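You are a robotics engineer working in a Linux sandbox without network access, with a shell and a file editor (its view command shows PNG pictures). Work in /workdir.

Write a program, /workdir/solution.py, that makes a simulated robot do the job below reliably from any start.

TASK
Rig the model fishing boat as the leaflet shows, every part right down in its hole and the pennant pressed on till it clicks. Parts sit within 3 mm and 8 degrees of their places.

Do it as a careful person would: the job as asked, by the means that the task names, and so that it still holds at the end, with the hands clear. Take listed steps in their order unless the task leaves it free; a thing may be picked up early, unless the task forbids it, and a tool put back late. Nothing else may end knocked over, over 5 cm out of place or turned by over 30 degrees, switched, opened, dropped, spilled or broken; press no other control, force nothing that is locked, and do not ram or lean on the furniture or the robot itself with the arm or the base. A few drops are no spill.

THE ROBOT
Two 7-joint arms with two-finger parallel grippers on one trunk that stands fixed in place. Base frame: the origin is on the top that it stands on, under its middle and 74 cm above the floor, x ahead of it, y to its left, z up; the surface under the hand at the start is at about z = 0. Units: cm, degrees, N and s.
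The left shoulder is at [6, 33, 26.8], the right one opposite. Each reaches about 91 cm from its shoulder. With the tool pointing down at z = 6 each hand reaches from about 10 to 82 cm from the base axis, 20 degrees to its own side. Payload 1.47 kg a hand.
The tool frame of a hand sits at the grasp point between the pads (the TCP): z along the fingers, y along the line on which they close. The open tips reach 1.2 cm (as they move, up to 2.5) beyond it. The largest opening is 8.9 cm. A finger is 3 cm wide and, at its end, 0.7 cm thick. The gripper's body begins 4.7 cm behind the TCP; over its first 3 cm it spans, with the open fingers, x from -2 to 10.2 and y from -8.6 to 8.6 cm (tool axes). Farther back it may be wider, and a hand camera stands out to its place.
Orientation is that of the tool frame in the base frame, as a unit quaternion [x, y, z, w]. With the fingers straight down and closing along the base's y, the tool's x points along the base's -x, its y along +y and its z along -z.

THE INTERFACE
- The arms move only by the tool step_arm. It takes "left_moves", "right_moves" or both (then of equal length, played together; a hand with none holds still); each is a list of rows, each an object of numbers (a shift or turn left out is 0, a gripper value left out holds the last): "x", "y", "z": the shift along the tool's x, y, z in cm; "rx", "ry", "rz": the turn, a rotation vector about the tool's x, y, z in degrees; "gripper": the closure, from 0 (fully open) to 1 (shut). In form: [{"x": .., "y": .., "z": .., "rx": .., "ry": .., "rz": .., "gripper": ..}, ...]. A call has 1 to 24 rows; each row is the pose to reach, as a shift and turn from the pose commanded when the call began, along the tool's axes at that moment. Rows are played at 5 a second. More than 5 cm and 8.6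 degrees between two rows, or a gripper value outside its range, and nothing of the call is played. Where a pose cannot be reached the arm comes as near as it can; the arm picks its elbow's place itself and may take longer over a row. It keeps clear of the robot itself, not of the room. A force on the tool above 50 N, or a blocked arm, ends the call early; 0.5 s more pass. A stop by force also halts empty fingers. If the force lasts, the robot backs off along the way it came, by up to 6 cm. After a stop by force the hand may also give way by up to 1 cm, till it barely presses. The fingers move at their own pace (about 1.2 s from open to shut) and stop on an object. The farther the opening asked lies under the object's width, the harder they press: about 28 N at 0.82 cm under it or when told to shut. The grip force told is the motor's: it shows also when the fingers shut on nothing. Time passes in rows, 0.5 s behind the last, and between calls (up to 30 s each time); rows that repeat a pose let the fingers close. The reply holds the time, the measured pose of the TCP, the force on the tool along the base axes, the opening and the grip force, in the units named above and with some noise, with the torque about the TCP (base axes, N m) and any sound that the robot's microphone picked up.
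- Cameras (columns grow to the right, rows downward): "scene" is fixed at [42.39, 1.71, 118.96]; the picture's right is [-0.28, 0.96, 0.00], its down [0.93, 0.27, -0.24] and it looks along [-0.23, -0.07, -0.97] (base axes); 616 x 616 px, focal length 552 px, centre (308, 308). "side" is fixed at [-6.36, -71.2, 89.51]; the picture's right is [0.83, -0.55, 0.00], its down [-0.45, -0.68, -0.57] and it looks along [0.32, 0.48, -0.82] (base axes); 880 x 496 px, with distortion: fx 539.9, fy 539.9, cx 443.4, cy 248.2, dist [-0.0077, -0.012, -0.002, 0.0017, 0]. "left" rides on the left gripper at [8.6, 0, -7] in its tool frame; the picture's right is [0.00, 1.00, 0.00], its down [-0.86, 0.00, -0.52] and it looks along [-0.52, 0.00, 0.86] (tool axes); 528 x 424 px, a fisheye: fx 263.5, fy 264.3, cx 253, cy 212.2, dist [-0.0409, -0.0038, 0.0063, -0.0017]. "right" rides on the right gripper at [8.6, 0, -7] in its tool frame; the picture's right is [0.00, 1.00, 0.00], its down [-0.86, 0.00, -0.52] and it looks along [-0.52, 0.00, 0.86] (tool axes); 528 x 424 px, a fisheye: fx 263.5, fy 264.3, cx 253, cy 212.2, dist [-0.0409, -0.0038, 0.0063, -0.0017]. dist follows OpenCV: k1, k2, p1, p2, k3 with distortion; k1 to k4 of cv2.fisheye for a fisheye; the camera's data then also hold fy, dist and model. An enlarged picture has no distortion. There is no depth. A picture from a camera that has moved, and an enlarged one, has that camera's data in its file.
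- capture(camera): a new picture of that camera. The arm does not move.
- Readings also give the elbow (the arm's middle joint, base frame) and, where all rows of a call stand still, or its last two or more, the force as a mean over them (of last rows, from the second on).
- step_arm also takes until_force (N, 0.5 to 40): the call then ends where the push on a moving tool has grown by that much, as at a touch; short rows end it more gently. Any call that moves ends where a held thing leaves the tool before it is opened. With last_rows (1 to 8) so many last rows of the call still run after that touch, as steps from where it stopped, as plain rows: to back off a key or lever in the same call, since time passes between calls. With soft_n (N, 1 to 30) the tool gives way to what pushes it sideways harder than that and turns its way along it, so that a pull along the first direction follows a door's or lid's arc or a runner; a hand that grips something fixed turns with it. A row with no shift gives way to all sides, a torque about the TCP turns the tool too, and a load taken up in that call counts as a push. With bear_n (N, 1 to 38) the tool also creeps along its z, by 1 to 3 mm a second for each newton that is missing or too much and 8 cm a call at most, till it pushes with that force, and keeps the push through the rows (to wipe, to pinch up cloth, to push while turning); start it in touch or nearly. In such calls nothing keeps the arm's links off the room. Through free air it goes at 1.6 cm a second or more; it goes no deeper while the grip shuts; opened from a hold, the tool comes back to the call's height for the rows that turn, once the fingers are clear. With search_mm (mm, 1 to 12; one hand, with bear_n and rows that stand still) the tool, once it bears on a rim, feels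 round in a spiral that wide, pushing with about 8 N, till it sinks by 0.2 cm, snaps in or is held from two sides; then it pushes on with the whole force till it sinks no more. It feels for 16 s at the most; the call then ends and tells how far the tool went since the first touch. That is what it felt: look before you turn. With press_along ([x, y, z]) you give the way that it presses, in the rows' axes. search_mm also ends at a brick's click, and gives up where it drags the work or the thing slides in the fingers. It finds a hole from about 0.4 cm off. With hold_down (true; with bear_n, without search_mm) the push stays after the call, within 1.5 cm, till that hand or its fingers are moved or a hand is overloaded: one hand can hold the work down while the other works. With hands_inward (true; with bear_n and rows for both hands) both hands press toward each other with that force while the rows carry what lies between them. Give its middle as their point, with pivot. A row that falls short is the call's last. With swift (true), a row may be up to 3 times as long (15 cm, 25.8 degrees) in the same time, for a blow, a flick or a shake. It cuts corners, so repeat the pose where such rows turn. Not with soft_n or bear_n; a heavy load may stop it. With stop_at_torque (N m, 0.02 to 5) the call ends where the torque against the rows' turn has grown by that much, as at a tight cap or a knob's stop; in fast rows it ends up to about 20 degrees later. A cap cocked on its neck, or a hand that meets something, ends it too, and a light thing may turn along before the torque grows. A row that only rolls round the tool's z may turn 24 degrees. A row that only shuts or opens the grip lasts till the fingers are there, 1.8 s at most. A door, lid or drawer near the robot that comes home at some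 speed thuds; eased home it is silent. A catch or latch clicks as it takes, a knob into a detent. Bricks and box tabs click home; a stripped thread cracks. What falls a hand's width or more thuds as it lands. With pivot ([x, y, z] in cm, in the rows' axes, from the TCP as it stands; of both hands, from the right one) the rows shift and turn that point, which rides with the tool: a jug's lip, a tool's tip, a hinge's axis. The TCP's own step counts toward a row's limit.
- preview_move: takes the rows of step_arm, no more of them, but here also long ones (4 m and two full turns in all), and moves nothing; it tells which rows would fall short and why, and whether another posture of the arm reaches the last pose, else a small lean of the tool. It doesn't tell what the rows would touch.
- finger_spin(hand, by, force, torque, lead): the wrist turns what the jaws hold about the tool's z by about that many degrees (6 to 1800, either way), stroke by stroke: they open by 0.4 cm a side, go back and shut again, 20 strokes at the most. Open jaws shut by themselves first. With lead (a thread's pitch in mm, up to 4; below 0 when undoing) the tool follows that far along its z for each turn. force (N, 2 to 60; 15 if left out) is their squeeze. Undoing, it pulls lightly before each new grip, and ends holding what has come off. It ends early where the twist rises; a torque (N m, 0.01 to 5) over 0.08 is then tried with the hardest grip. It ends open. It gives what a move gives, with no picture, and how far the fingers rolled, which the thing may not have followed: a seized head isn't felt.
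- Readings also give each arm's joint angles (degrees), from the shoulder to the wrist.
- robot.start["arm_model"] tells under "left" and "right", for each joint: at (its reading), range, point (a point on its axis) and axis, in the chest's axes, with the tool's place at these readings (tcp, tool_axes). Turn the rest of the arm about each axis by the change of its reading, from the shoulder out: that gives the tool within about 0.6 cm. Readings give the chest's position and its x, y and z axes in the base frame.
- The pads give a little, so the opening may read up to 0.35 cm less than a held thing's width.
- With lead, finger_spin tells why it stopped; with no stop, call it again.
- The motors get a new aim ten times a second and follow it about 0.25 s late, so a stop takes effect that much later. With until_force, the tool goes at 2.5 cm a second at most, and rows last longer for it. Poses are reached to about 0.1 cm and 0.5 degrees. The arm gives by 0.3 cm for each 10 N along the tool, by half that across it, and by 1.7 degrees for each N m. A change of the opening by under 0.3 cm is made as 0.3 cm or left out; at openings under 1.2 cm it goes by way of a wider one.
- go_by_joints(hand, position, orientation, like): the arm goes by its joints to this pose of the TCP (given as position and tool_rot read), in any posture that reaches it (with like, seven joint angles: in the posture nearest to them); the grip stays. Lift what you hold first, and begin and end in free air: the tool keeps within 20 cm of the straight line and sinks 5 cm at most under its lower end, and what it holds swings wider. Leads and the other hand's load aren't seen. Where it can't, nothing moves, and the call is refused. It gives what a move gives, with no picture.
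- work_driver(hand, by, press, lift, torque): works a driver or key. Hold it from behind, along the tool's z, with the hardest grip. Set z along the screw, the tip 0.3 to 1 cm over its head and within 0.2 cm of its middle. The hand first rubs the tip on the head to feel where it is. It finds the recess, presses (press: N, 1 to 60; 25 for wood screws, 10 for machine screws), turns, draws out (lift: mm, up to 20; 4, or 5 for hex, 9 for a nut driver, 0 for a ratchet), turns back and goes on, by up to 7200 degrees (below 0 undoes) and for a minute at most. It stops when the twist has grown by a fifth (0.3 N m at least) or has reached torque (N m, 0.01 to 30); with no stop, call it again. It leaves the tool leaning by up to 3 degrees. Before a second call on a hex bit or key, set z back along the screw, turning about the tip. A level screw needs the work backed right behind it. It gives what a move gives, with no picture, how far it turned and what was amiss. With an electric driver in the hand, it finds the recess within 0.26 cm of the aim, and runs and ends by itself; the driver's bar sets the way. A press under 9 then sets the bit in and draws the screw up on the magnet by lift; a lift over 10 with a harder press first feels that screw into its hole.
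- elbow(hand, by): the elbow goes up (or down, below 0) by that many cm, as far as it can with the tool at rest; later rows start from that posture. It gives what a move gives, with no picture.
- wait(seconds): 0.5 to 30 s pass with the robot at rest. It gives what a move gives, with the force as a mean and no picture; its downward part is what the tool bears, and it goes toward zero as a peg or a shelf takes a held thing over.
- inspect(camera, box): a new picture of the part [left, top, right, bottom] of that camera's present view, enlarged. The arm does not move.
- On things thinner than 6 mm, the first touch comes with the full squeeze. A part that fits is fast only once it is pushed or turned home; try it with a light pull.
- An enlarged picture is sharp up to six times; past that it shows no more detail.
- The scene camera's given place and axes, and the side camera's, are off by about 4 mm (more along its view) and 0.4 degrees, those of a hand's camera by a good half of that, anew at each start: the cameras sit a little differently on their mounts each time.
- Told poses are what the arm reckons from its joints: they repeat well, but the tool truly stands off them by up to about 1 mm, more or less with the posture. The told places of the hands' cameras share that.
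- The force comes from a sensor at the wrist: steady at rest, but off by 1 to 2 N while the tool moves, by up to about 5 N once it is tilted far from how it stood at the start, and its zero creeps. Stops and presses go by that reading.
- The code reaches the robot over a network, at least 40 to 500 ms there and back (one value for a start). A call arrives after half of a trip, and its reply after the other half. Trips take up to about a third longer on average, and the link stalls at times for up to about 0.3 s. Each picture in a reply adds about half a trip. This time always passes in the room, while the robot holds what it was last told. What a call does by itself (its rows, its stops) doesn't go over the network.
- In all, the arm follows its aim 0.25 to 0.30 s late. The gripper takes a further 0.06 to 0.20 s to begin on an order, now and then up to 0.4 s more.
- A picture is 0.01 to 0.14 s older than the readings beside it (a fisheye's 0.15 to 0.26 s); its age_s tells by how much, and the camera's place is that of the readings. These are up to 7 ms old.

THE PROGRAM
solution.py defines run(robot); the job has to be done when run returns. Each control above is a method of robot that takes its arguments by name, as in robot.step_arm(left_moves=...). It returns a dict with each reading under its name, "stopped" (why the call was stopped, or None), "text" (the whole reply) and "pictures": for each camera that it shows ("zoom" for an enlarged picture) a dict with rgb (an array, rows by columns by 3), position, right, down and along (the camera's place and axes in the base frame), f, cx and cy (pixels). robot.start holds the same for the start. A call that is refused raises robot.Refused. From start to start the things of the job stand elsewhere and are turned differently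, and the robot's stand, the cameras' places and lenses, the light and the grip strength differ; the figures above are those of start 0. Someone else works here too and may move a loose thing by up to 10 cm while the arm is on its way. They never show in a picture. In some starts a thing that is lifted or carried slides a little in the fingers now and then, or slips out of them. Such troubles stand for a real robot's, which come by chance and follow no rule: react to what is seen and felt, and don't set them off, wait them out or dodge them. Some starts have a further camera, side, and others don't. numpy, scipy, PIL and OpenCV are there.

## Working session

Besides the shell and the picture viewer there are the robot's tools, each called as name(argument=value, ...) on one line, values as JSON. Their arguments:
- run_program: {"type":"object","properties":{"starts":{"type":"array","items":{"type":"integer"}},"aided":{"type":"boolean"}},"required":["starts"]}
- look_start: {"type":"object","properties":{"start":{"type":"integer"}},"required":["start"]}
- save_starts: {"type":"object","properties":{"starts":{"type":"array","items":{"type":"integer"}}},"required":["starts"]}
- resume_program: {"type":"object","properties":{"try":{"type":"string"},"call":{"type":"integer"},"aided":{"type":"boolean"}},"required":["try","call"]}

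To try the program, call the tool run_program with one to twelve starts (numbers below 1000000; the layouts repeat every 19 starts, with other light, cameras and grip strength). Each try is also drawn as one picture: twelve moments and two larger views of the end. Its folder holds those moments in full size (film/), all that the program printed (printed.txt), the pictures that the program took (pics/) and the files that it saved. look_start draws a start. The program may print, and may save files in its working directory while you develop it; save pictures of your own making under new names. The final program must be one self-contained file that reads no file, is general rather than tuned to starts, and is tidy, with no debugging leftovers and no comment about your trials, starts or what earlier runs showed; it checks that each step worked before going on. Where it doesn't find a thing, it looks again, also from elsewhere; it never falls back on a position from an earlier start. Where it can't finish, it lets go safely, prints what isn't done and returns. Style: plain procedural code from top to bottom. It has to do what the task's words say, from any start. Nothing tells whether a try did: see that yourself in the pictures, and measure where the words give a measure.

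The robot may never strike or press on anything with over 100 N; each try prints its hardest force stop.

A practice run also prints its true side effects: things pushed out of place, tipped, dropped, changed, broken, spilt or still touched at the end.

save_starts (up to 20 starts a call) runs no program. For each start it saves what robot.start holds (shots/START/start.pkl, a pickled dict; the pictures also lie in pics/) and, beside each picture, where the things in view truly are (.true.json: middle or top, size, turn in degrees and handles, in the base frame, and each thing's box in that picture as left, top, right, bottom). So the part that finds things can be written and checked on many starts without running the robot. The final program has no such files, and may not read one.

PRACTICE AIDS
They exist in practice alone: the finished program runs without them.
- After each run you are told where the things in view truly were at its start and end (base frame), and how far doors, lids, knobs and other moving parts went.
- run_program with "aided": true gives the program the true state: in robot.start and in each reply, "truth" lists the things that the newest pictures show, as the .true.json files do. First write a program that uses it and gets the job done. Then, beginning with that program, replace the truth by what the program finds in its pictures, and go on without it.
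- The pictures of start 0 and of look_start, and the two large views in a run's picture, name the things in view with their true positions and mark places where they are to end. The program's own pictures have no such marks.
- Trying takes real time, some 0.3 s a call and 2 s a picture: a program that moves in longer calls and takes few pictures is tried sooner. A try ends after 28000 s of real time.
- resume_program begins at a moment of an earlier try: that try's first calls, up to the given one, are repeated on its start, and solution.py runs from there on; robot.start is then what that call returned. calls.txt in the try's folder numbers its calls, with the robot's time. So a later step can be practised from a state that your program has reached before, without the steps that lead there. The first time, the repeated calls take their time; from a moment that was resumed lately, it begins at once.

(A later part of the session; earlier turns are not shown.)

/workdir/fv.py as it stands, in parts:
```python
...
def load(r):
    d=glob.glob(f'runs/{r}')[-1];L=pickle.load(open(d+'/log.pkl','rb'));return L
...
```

View /workdir/v/a.png

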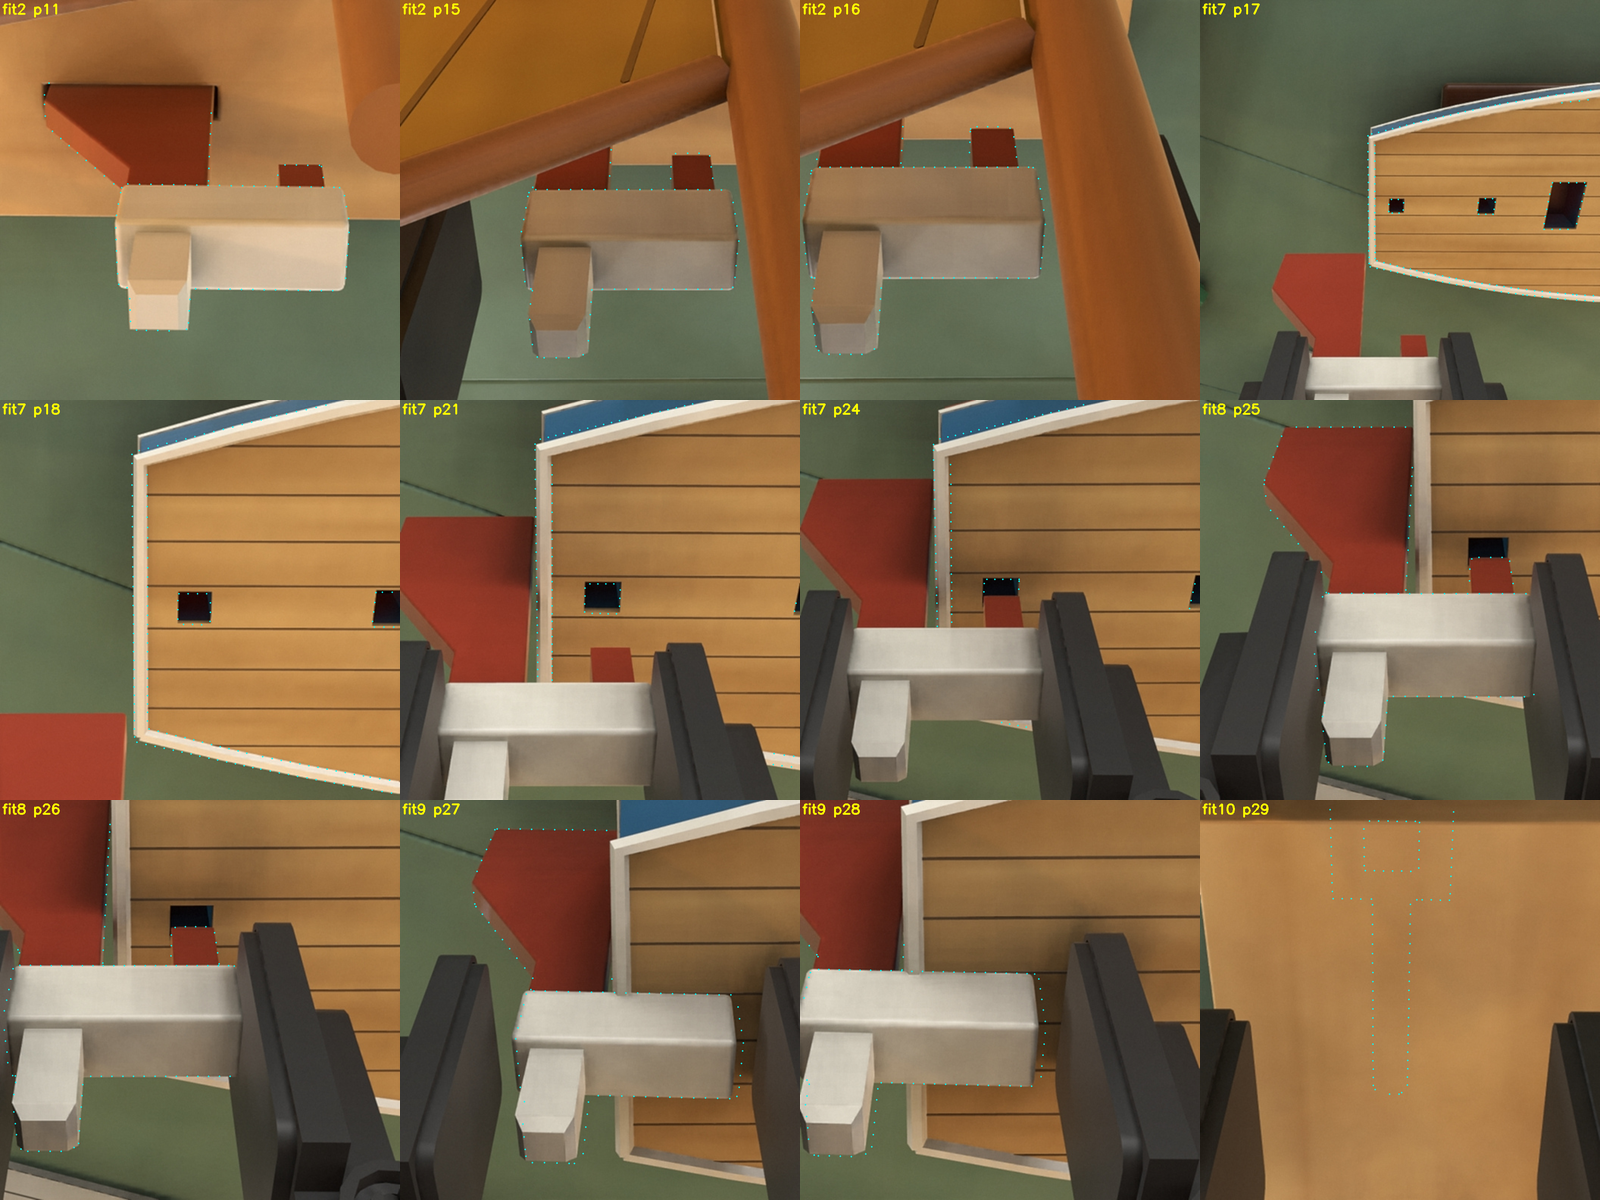

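```bash
cd /workdir && python3 fv.py 011_start9 2 800 p17 p18 p27 p21; cat x/vis0.py | head -80
```

```text
exec(open('src/a_geometry.py').read())
from x.geo import loadpic,campose,proj,ortho,gridon,Image,glob,pickle,rot
from scipy.optimize import least_squares
def outline(body,M,pic,others=(),step=4):
    """M body->camera"""
    eye=inverse(M)[:3,3];V=body['corners'];e=body['ends']
    side=np.einsum('ekj,ej->ek',body['normals'],eye-V[e[:,0]])
    Q=apply(M,V)
    k=np.flatnonzero((side[:,0]*side[:,1]<0)&(Q[e,2].min(1)>2))
    uv=Q[:,:2]/Q[:,2:]*pic['f']+[pic['cx'],pic['cy']]
    d=uv[e[k,1]]-uv[e[k,0]];L=np.linalg.norm(d,axis=1);cum=np.cumsum(L)
    s=np.arange(step/2,cum[-1],step);i=np.searchsorted(cum,s);t=1-(cum[i]-s)/L[i];ek=k[i]
    X=V[e[ek,0]]*(1-t[:,None])+V[e[ek,1]]*t[:,None]
    q=apply(M,X);u=q[:,:2]/q[:,2:]*pic['f']+[pic['cx'],pic['cy']]
    ok=(u>4).all(1)&(u<523).all(1)
    X,q,u,t,ek=X[ok],q[ok],u[ok],t[ok],ek[ok]
    N=unit(np.cross(V[e[ek,1]]-V[e[ek,0]],X-eye));N*=np.sign((N*body['normals'][ek].sum(1)).sum(1))[:,None]
    n=unit((N@M[:3,:3].T)[:,:2]);px=q[:,2:]/pic['f']
    own=body['owner'][ek]
    hi=ray_hits(body,eye,X-N*px*1.5);ho=ray_hits(body,eye,X+N*px*2)
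    ok=(hi.argmin(1)==own)&np.isfinite(hi.min(1))&~(np.isfinite(ho.min(1))&(body['colours'][ho.argmin(1)]==body['colours'][own]))&(ho.min(1)>.97)
    for b,Mo in others:
        Ti=inverse(Mo)@M
        for sg in(-3,3): ok&=ray_hits(b,apply(Ti,eye),apply(Ti,X+sg*N*px)).min(1)>.99
    return dict(e=e[ek][ok],t=t[ok],u=u[ok],n=n[ok],own=own[ok])
def measure(pic,o,R):
    if 'g' not in pic:
        im=cv2.GaussianBlur(pic['rgb'].astype(np.float32),(0,0),.9)
        pic['g']=[cv2.Sobel(im,-1,1,0)/8,cv2.Sobel(im,-1,0,1)/8]
    s=np.arange(-R-1,R+2.);P=(o['u'][:,None]+o['n'][:,None]*s[None,:,None]-.5).astype(np.float32)
    gx,gy=[cv2.remap(g,P[...,0],P[...,1],cv2.INTER_LINEAR) for g in pic['g']]
    nx,ny=o['n'][:,0,None,None],o['n'][:,1,None,None]
    gn=np.linalg.norm(gx*nx+gy*ny,axis=2);gt=np.linalg.norm(gx*ny-gy*nx,axis=2)
    a,b,c=gn[:,:-2],gn[:,1:-1],gn[:,2:]
    w=np.maximum(0,b-2*gt[:,1:-1]);w=w/(w+10)*(b>a)*(b>=c)*np.exp(-(s[1:-1]/R)**2)
    j=w.argmax(1);i=np.arange(len(j))
    d=s[1:-1][j]+(.5*(a-c)/(a-2*b+c-1e-9))[i,j].clip(-1,1)
    return o['u']+o['n']*d[:,None],w[i,j]
def bundle(par,sig,scene,radii=(14,8,5,3,2)):
    """par: dict name->array; sig: prior sigma for the free ones; scene(par)-> list of (pic,solids,M,others)"""
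    par={k:np.array(v,float) for k,v in par.items()};p0={k:v.copy() for k,v in par.items()}
    keys=list(sig);sg=np.concatenate([np.broadcast_to(sig[k],par[k].shape).ravel() for k in keys])
    def un(x):
        o=dict(p0);i=0
        for k in keys: n=p0[k].size;o[k]=p0[k]+(x[i:i+n]*sg[i:i+n]).reshape(p0[k].shape);i+=n
        return {k:(float(v) if v.ndim==0 else v) for k,v in o.items()}
    x=np.zeros(len(sg))
    for R in radii:
        obs=[];cache={}
        for pic,so,M,ot in scene(un(x)):
            if id(so) not in cache:cache[id(so)]=shape(*so)
            o=outline(cache[id(so)],M,pic,ot)
            keep=~np.char.startswith(cache[id(so)]['colours'][o['own']],'_');o={k:v[keep] for k,v in o.items()}
            if len(o['u']): o['m'],o['w']=measure(pic,o,R)
            obs.append(o)
        def res(x):
            r=[x]
            for (pic,so,M,ot),o in zip(scene(un(x)),obs):
                if not len(o['u']):continue
                V=np.vstack([p for _,p in so]);q=apply(M,V[o['e'][:,0]]*(1-o['t'][:,None])+V[o['e'][:,1]]*o['t'][:,None])
                d=((q[:,:2]/q[:,2:]*pic['f']+[pic['cx'],pic['cy']]-o['m'])*o['n']).sum(1)
                c=R/4
                r.append(np.sign(d)*np.sqrt(o['w']*np.log1p((d/c)**2))*.7)
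            return np.concatenate(r)
        sol=least_squares(res,x,max_nfev=6,diff_step=None);x=sol.x
    print('n',len(sol.fun),'rms',np.sqrt(np.mean(sol.fun[len(x):]**2)).round(3))
    return un(x)
def draw(items,crop=False,size=528):
    ims={}
    for pic,so,M,ot in items:
        im,us=ims.setdefault(id(pic),(cv2.resize(pic['rgb'],None,fx=2,fy=2,interpolation=cv2.INTER_CUBIC),[]))
        for u in outline(shape(*so),M,pic,ot,3)['u']: cv2.circle(im,tuple((u*2).astype(int).tolist()),1,(0,255,255),-1);us.append(u*2)
    out=[]
    for im,us in ims.values():
        if crop and len(us):
            us=np.array(us);c=(us.min(0)+us.max(0))/2;r=min(528,int(np.ptp(us,axis=0).max()/2+25));c=np.clip(c,r,1056-r).astype(int)
            im=im[c[1]-r:c[1]+r,c[0]-r:c[0]+r]
        out.append(im[::-1,::-1].copy())
    return out
def cam(pic,c):
```

View /workdir/v/a.png

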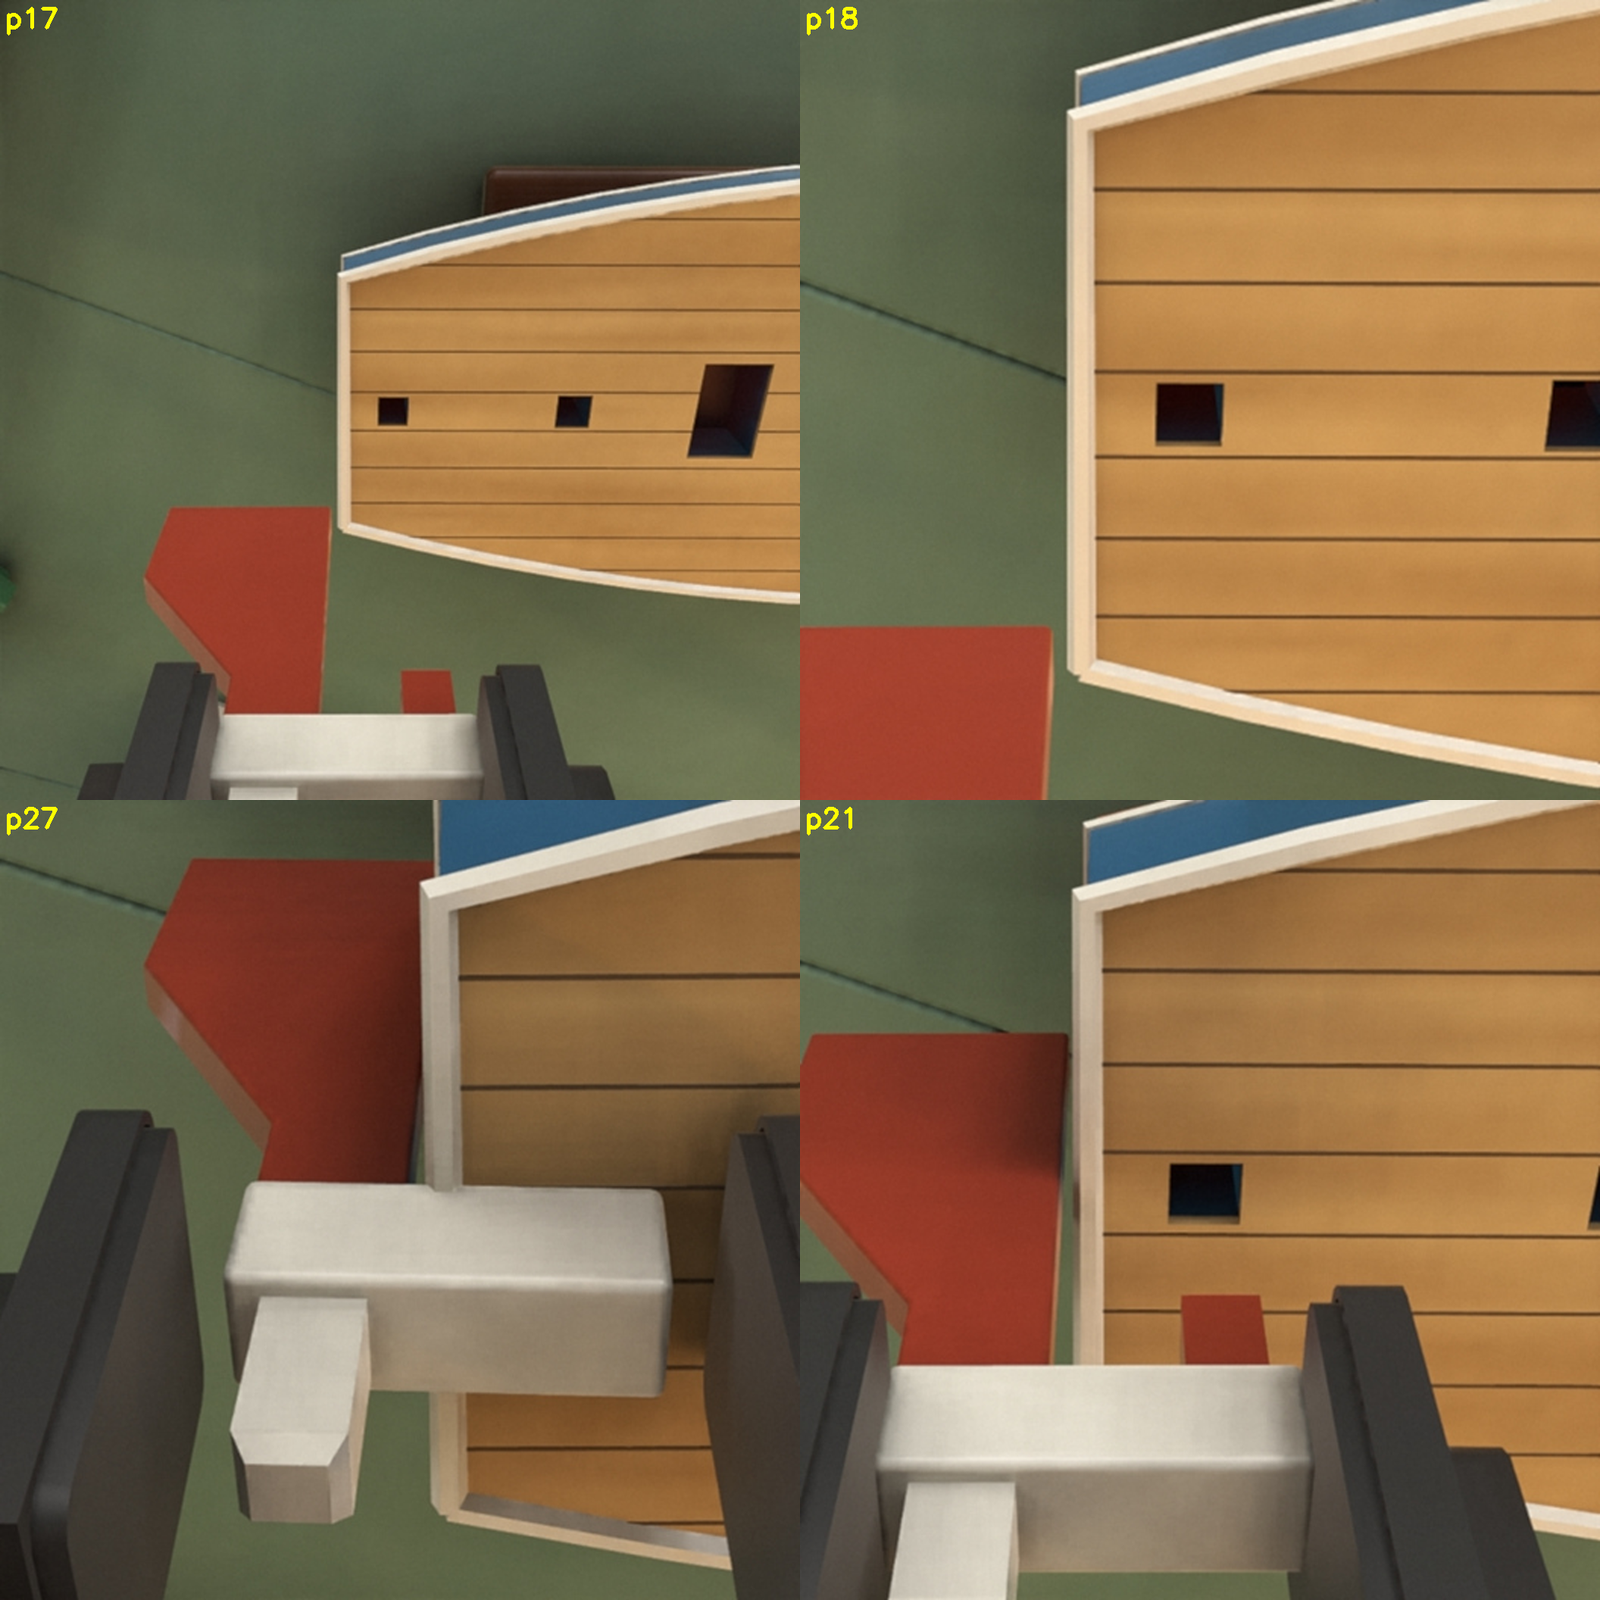

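```bash
cd /workdir && grep -h -i -E "stopped|left the|leave|sound|thud" runs/00[4-7]_start15/printed.txt | cut -c1-300 | sort | uniq -c | sort -rn | head -12; python3 - <<'E'
import pickle
s=pickle.load(open('/workdir/shots/3/start.pkl','rb'));print(list(s));print(s['text'][:1500])
E
head -30 runs/011_start9/calls.txt | cut -c1-150; ls -la --time-style=full-iso runs/010_start3*/printed.txt | cut -c30-
```

```text
      4 STOP stopped in row 2 (right hand): the arm was blocked (forearm on something outside); the commanded pose is now the measured one
      3 STOP stopped in row 3 (right hand): the arm was blocked (upper arm on something outside); the commanded pose is now the measured one
      3 STOP stopped in row 2 (right hand): the arm was blocked (upper arm on something outside); the commanded pose is now the measured one
      2 STOP stopped in row 4 (right hand): the force on the tool changed by as much as was asked; the commanded pose now lies on the row's line, as far along as the tool got
      2 STOP stopped in row 2 (right hand): the force on the tool changed by as much as was asked; the commanded pose now lies on the row's line, as far along as the tool got
      1 jgo right [36. -4. 32.] err [ 0.02 -0.03  0.04] [ 0.    0.   -4.41] [   4.    0.   -4.    0.   -1.   -0. -179.] [-3.8  0.   3.3  0.1  0.7 -0.  -5.1] 128.8 stopped (right hand): the held thing left the tool; the commanded pose is now the measured one 4.3 clock: 128.8
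      1 STOP stopped in row 9 (right hand): the arm was blocked (forearm on something outside); the commanded pose is now the measured one
      1 STOP stopped in row 5 (right hand): the force on the tool passed its limit at 50 N (the readings are from after the stop); the commanded pose is now the measured one
      1 STOP stopped in row 4 (right hand): the arm was blocked; the commanded pose is now the measured one
      1 STOP stopped in row 4 (right hand): the arm was blocked (upper arm on something outside); the commanded pose is now the measured one
      1 STOP stopped in row 4 (right hand): the arm was blocked (forearm on something outside); the commanded pose is now the measured one
      1 STOP stopped in row 3 (right hand): the force on the tool changed by as much as was asked; the commanded pose now lies on the row's line, as far along as the tool got
['stopped', 'text', 'clock', 'left_position', 'left_tool_rot', 'left_wrist_force', 'left_ft_torque', 'left_grip_width', 'left_gripper_force', 'left_joint angles', 'left_elbow', 'right_position', 'right_tool_rot', 'right_wrist_force', 'right_ft_torque', 'right_grip_width', 'right_gripper_force', 'right_joint angles', 'right_elbow', 'chest position', 'chest axes', 'pictures', 'arm_model']
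clock: 0.0
left_position: [44.84, 11.76, 27.9]
left_tool_rot: [-0.001, 1.0, 0.0, 0.0]
left_wrist_force: [0.0, 0.0, 0.0]
left_ft_torque: [0.0, 0.0, 0.0]
left_grip_width: 8.88
left_gripper_force: 0.0
left_joint angles: [27.2, -6.8, 1.4, 116.0, 0.2, 70.8, -151.3]
left_elbow: [7.49, 32.1, 56.5]
right_position: [40.39, -22.62, 27.76]
right_tool_rot: [-0.001, 1.0, 0.0, 0.0]
right_wrist_force: [0.0, 0.0, 0.0]
right_ft_torque: [0.0, 0.0, 0.0]
right_grip_width: 8.88
right_gripper_force: 0.0
right_joint angles: [77.1, -37.3, -47.3, 129.7, -27.0, 78.9, -138.1]
right_elbow: [6.39, -48.4, 52.29]
chest position: [-0.02, -0.0, 26.83]
chest axes: [[1.0, -0.0002, 0.0], [0.0002, 1.0, 0.0], [0.0, 0.0, 1.0]]
1 1.4 s step_arm
2 2.9 s step_arm
3 5.9 s go_by_joints
4 9.0 s go_by_joints
5 11.7 s go_by_joints
6 14.2 s step_arm
7 14.8 s inspect
8 17.5 s step_arm
9 18.1 s inspect
10 18.9 s inspect
11 20.0 s inspect
12 23.2 s go_by_joints
13 23.8 s inspect
14 28.1 s go_by_joints
15 31.7 s go_by_joints
16 34.2 s step_arm
17 34.7 s inspect
18 37.8 s step_arm
19 38.4 s inspect
20 39.3 s inspect
21 40.3 s inspect
22 43.1 s go_by_joints
23 43.7 s inspect
24 47.1 s go_by_joints
25 47.6 s inspect
26 72.0 s step_arm
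27 74.4 s go_by_joints
28 77.0 s go_by_joints
29 77.5 s inspect
30 78.3 s inspect
 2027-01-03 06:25:01.168308919 +0000 runs/010_start30/printed.txt
 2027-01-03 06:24:53.268309274 +0000 runs/010_start31/printed.txt
 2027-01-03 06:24:40.444309850 +0000 runs/010_start32/printed.txt
 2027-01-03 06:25:04.676308761 +0000 runs/010_start33/printed.txt
 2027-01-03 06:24:58.404309043 +0000 runs/010_start34/printed.txt
 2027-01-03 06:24:40.288309857 +0000 runs/010_start35/printed.txt
 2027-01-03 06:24:43.336309720 +0000 runs/010_start36/printed.txt
 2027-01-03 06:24:44.464309669 +0000 runs/010_start37/printed.txt
```

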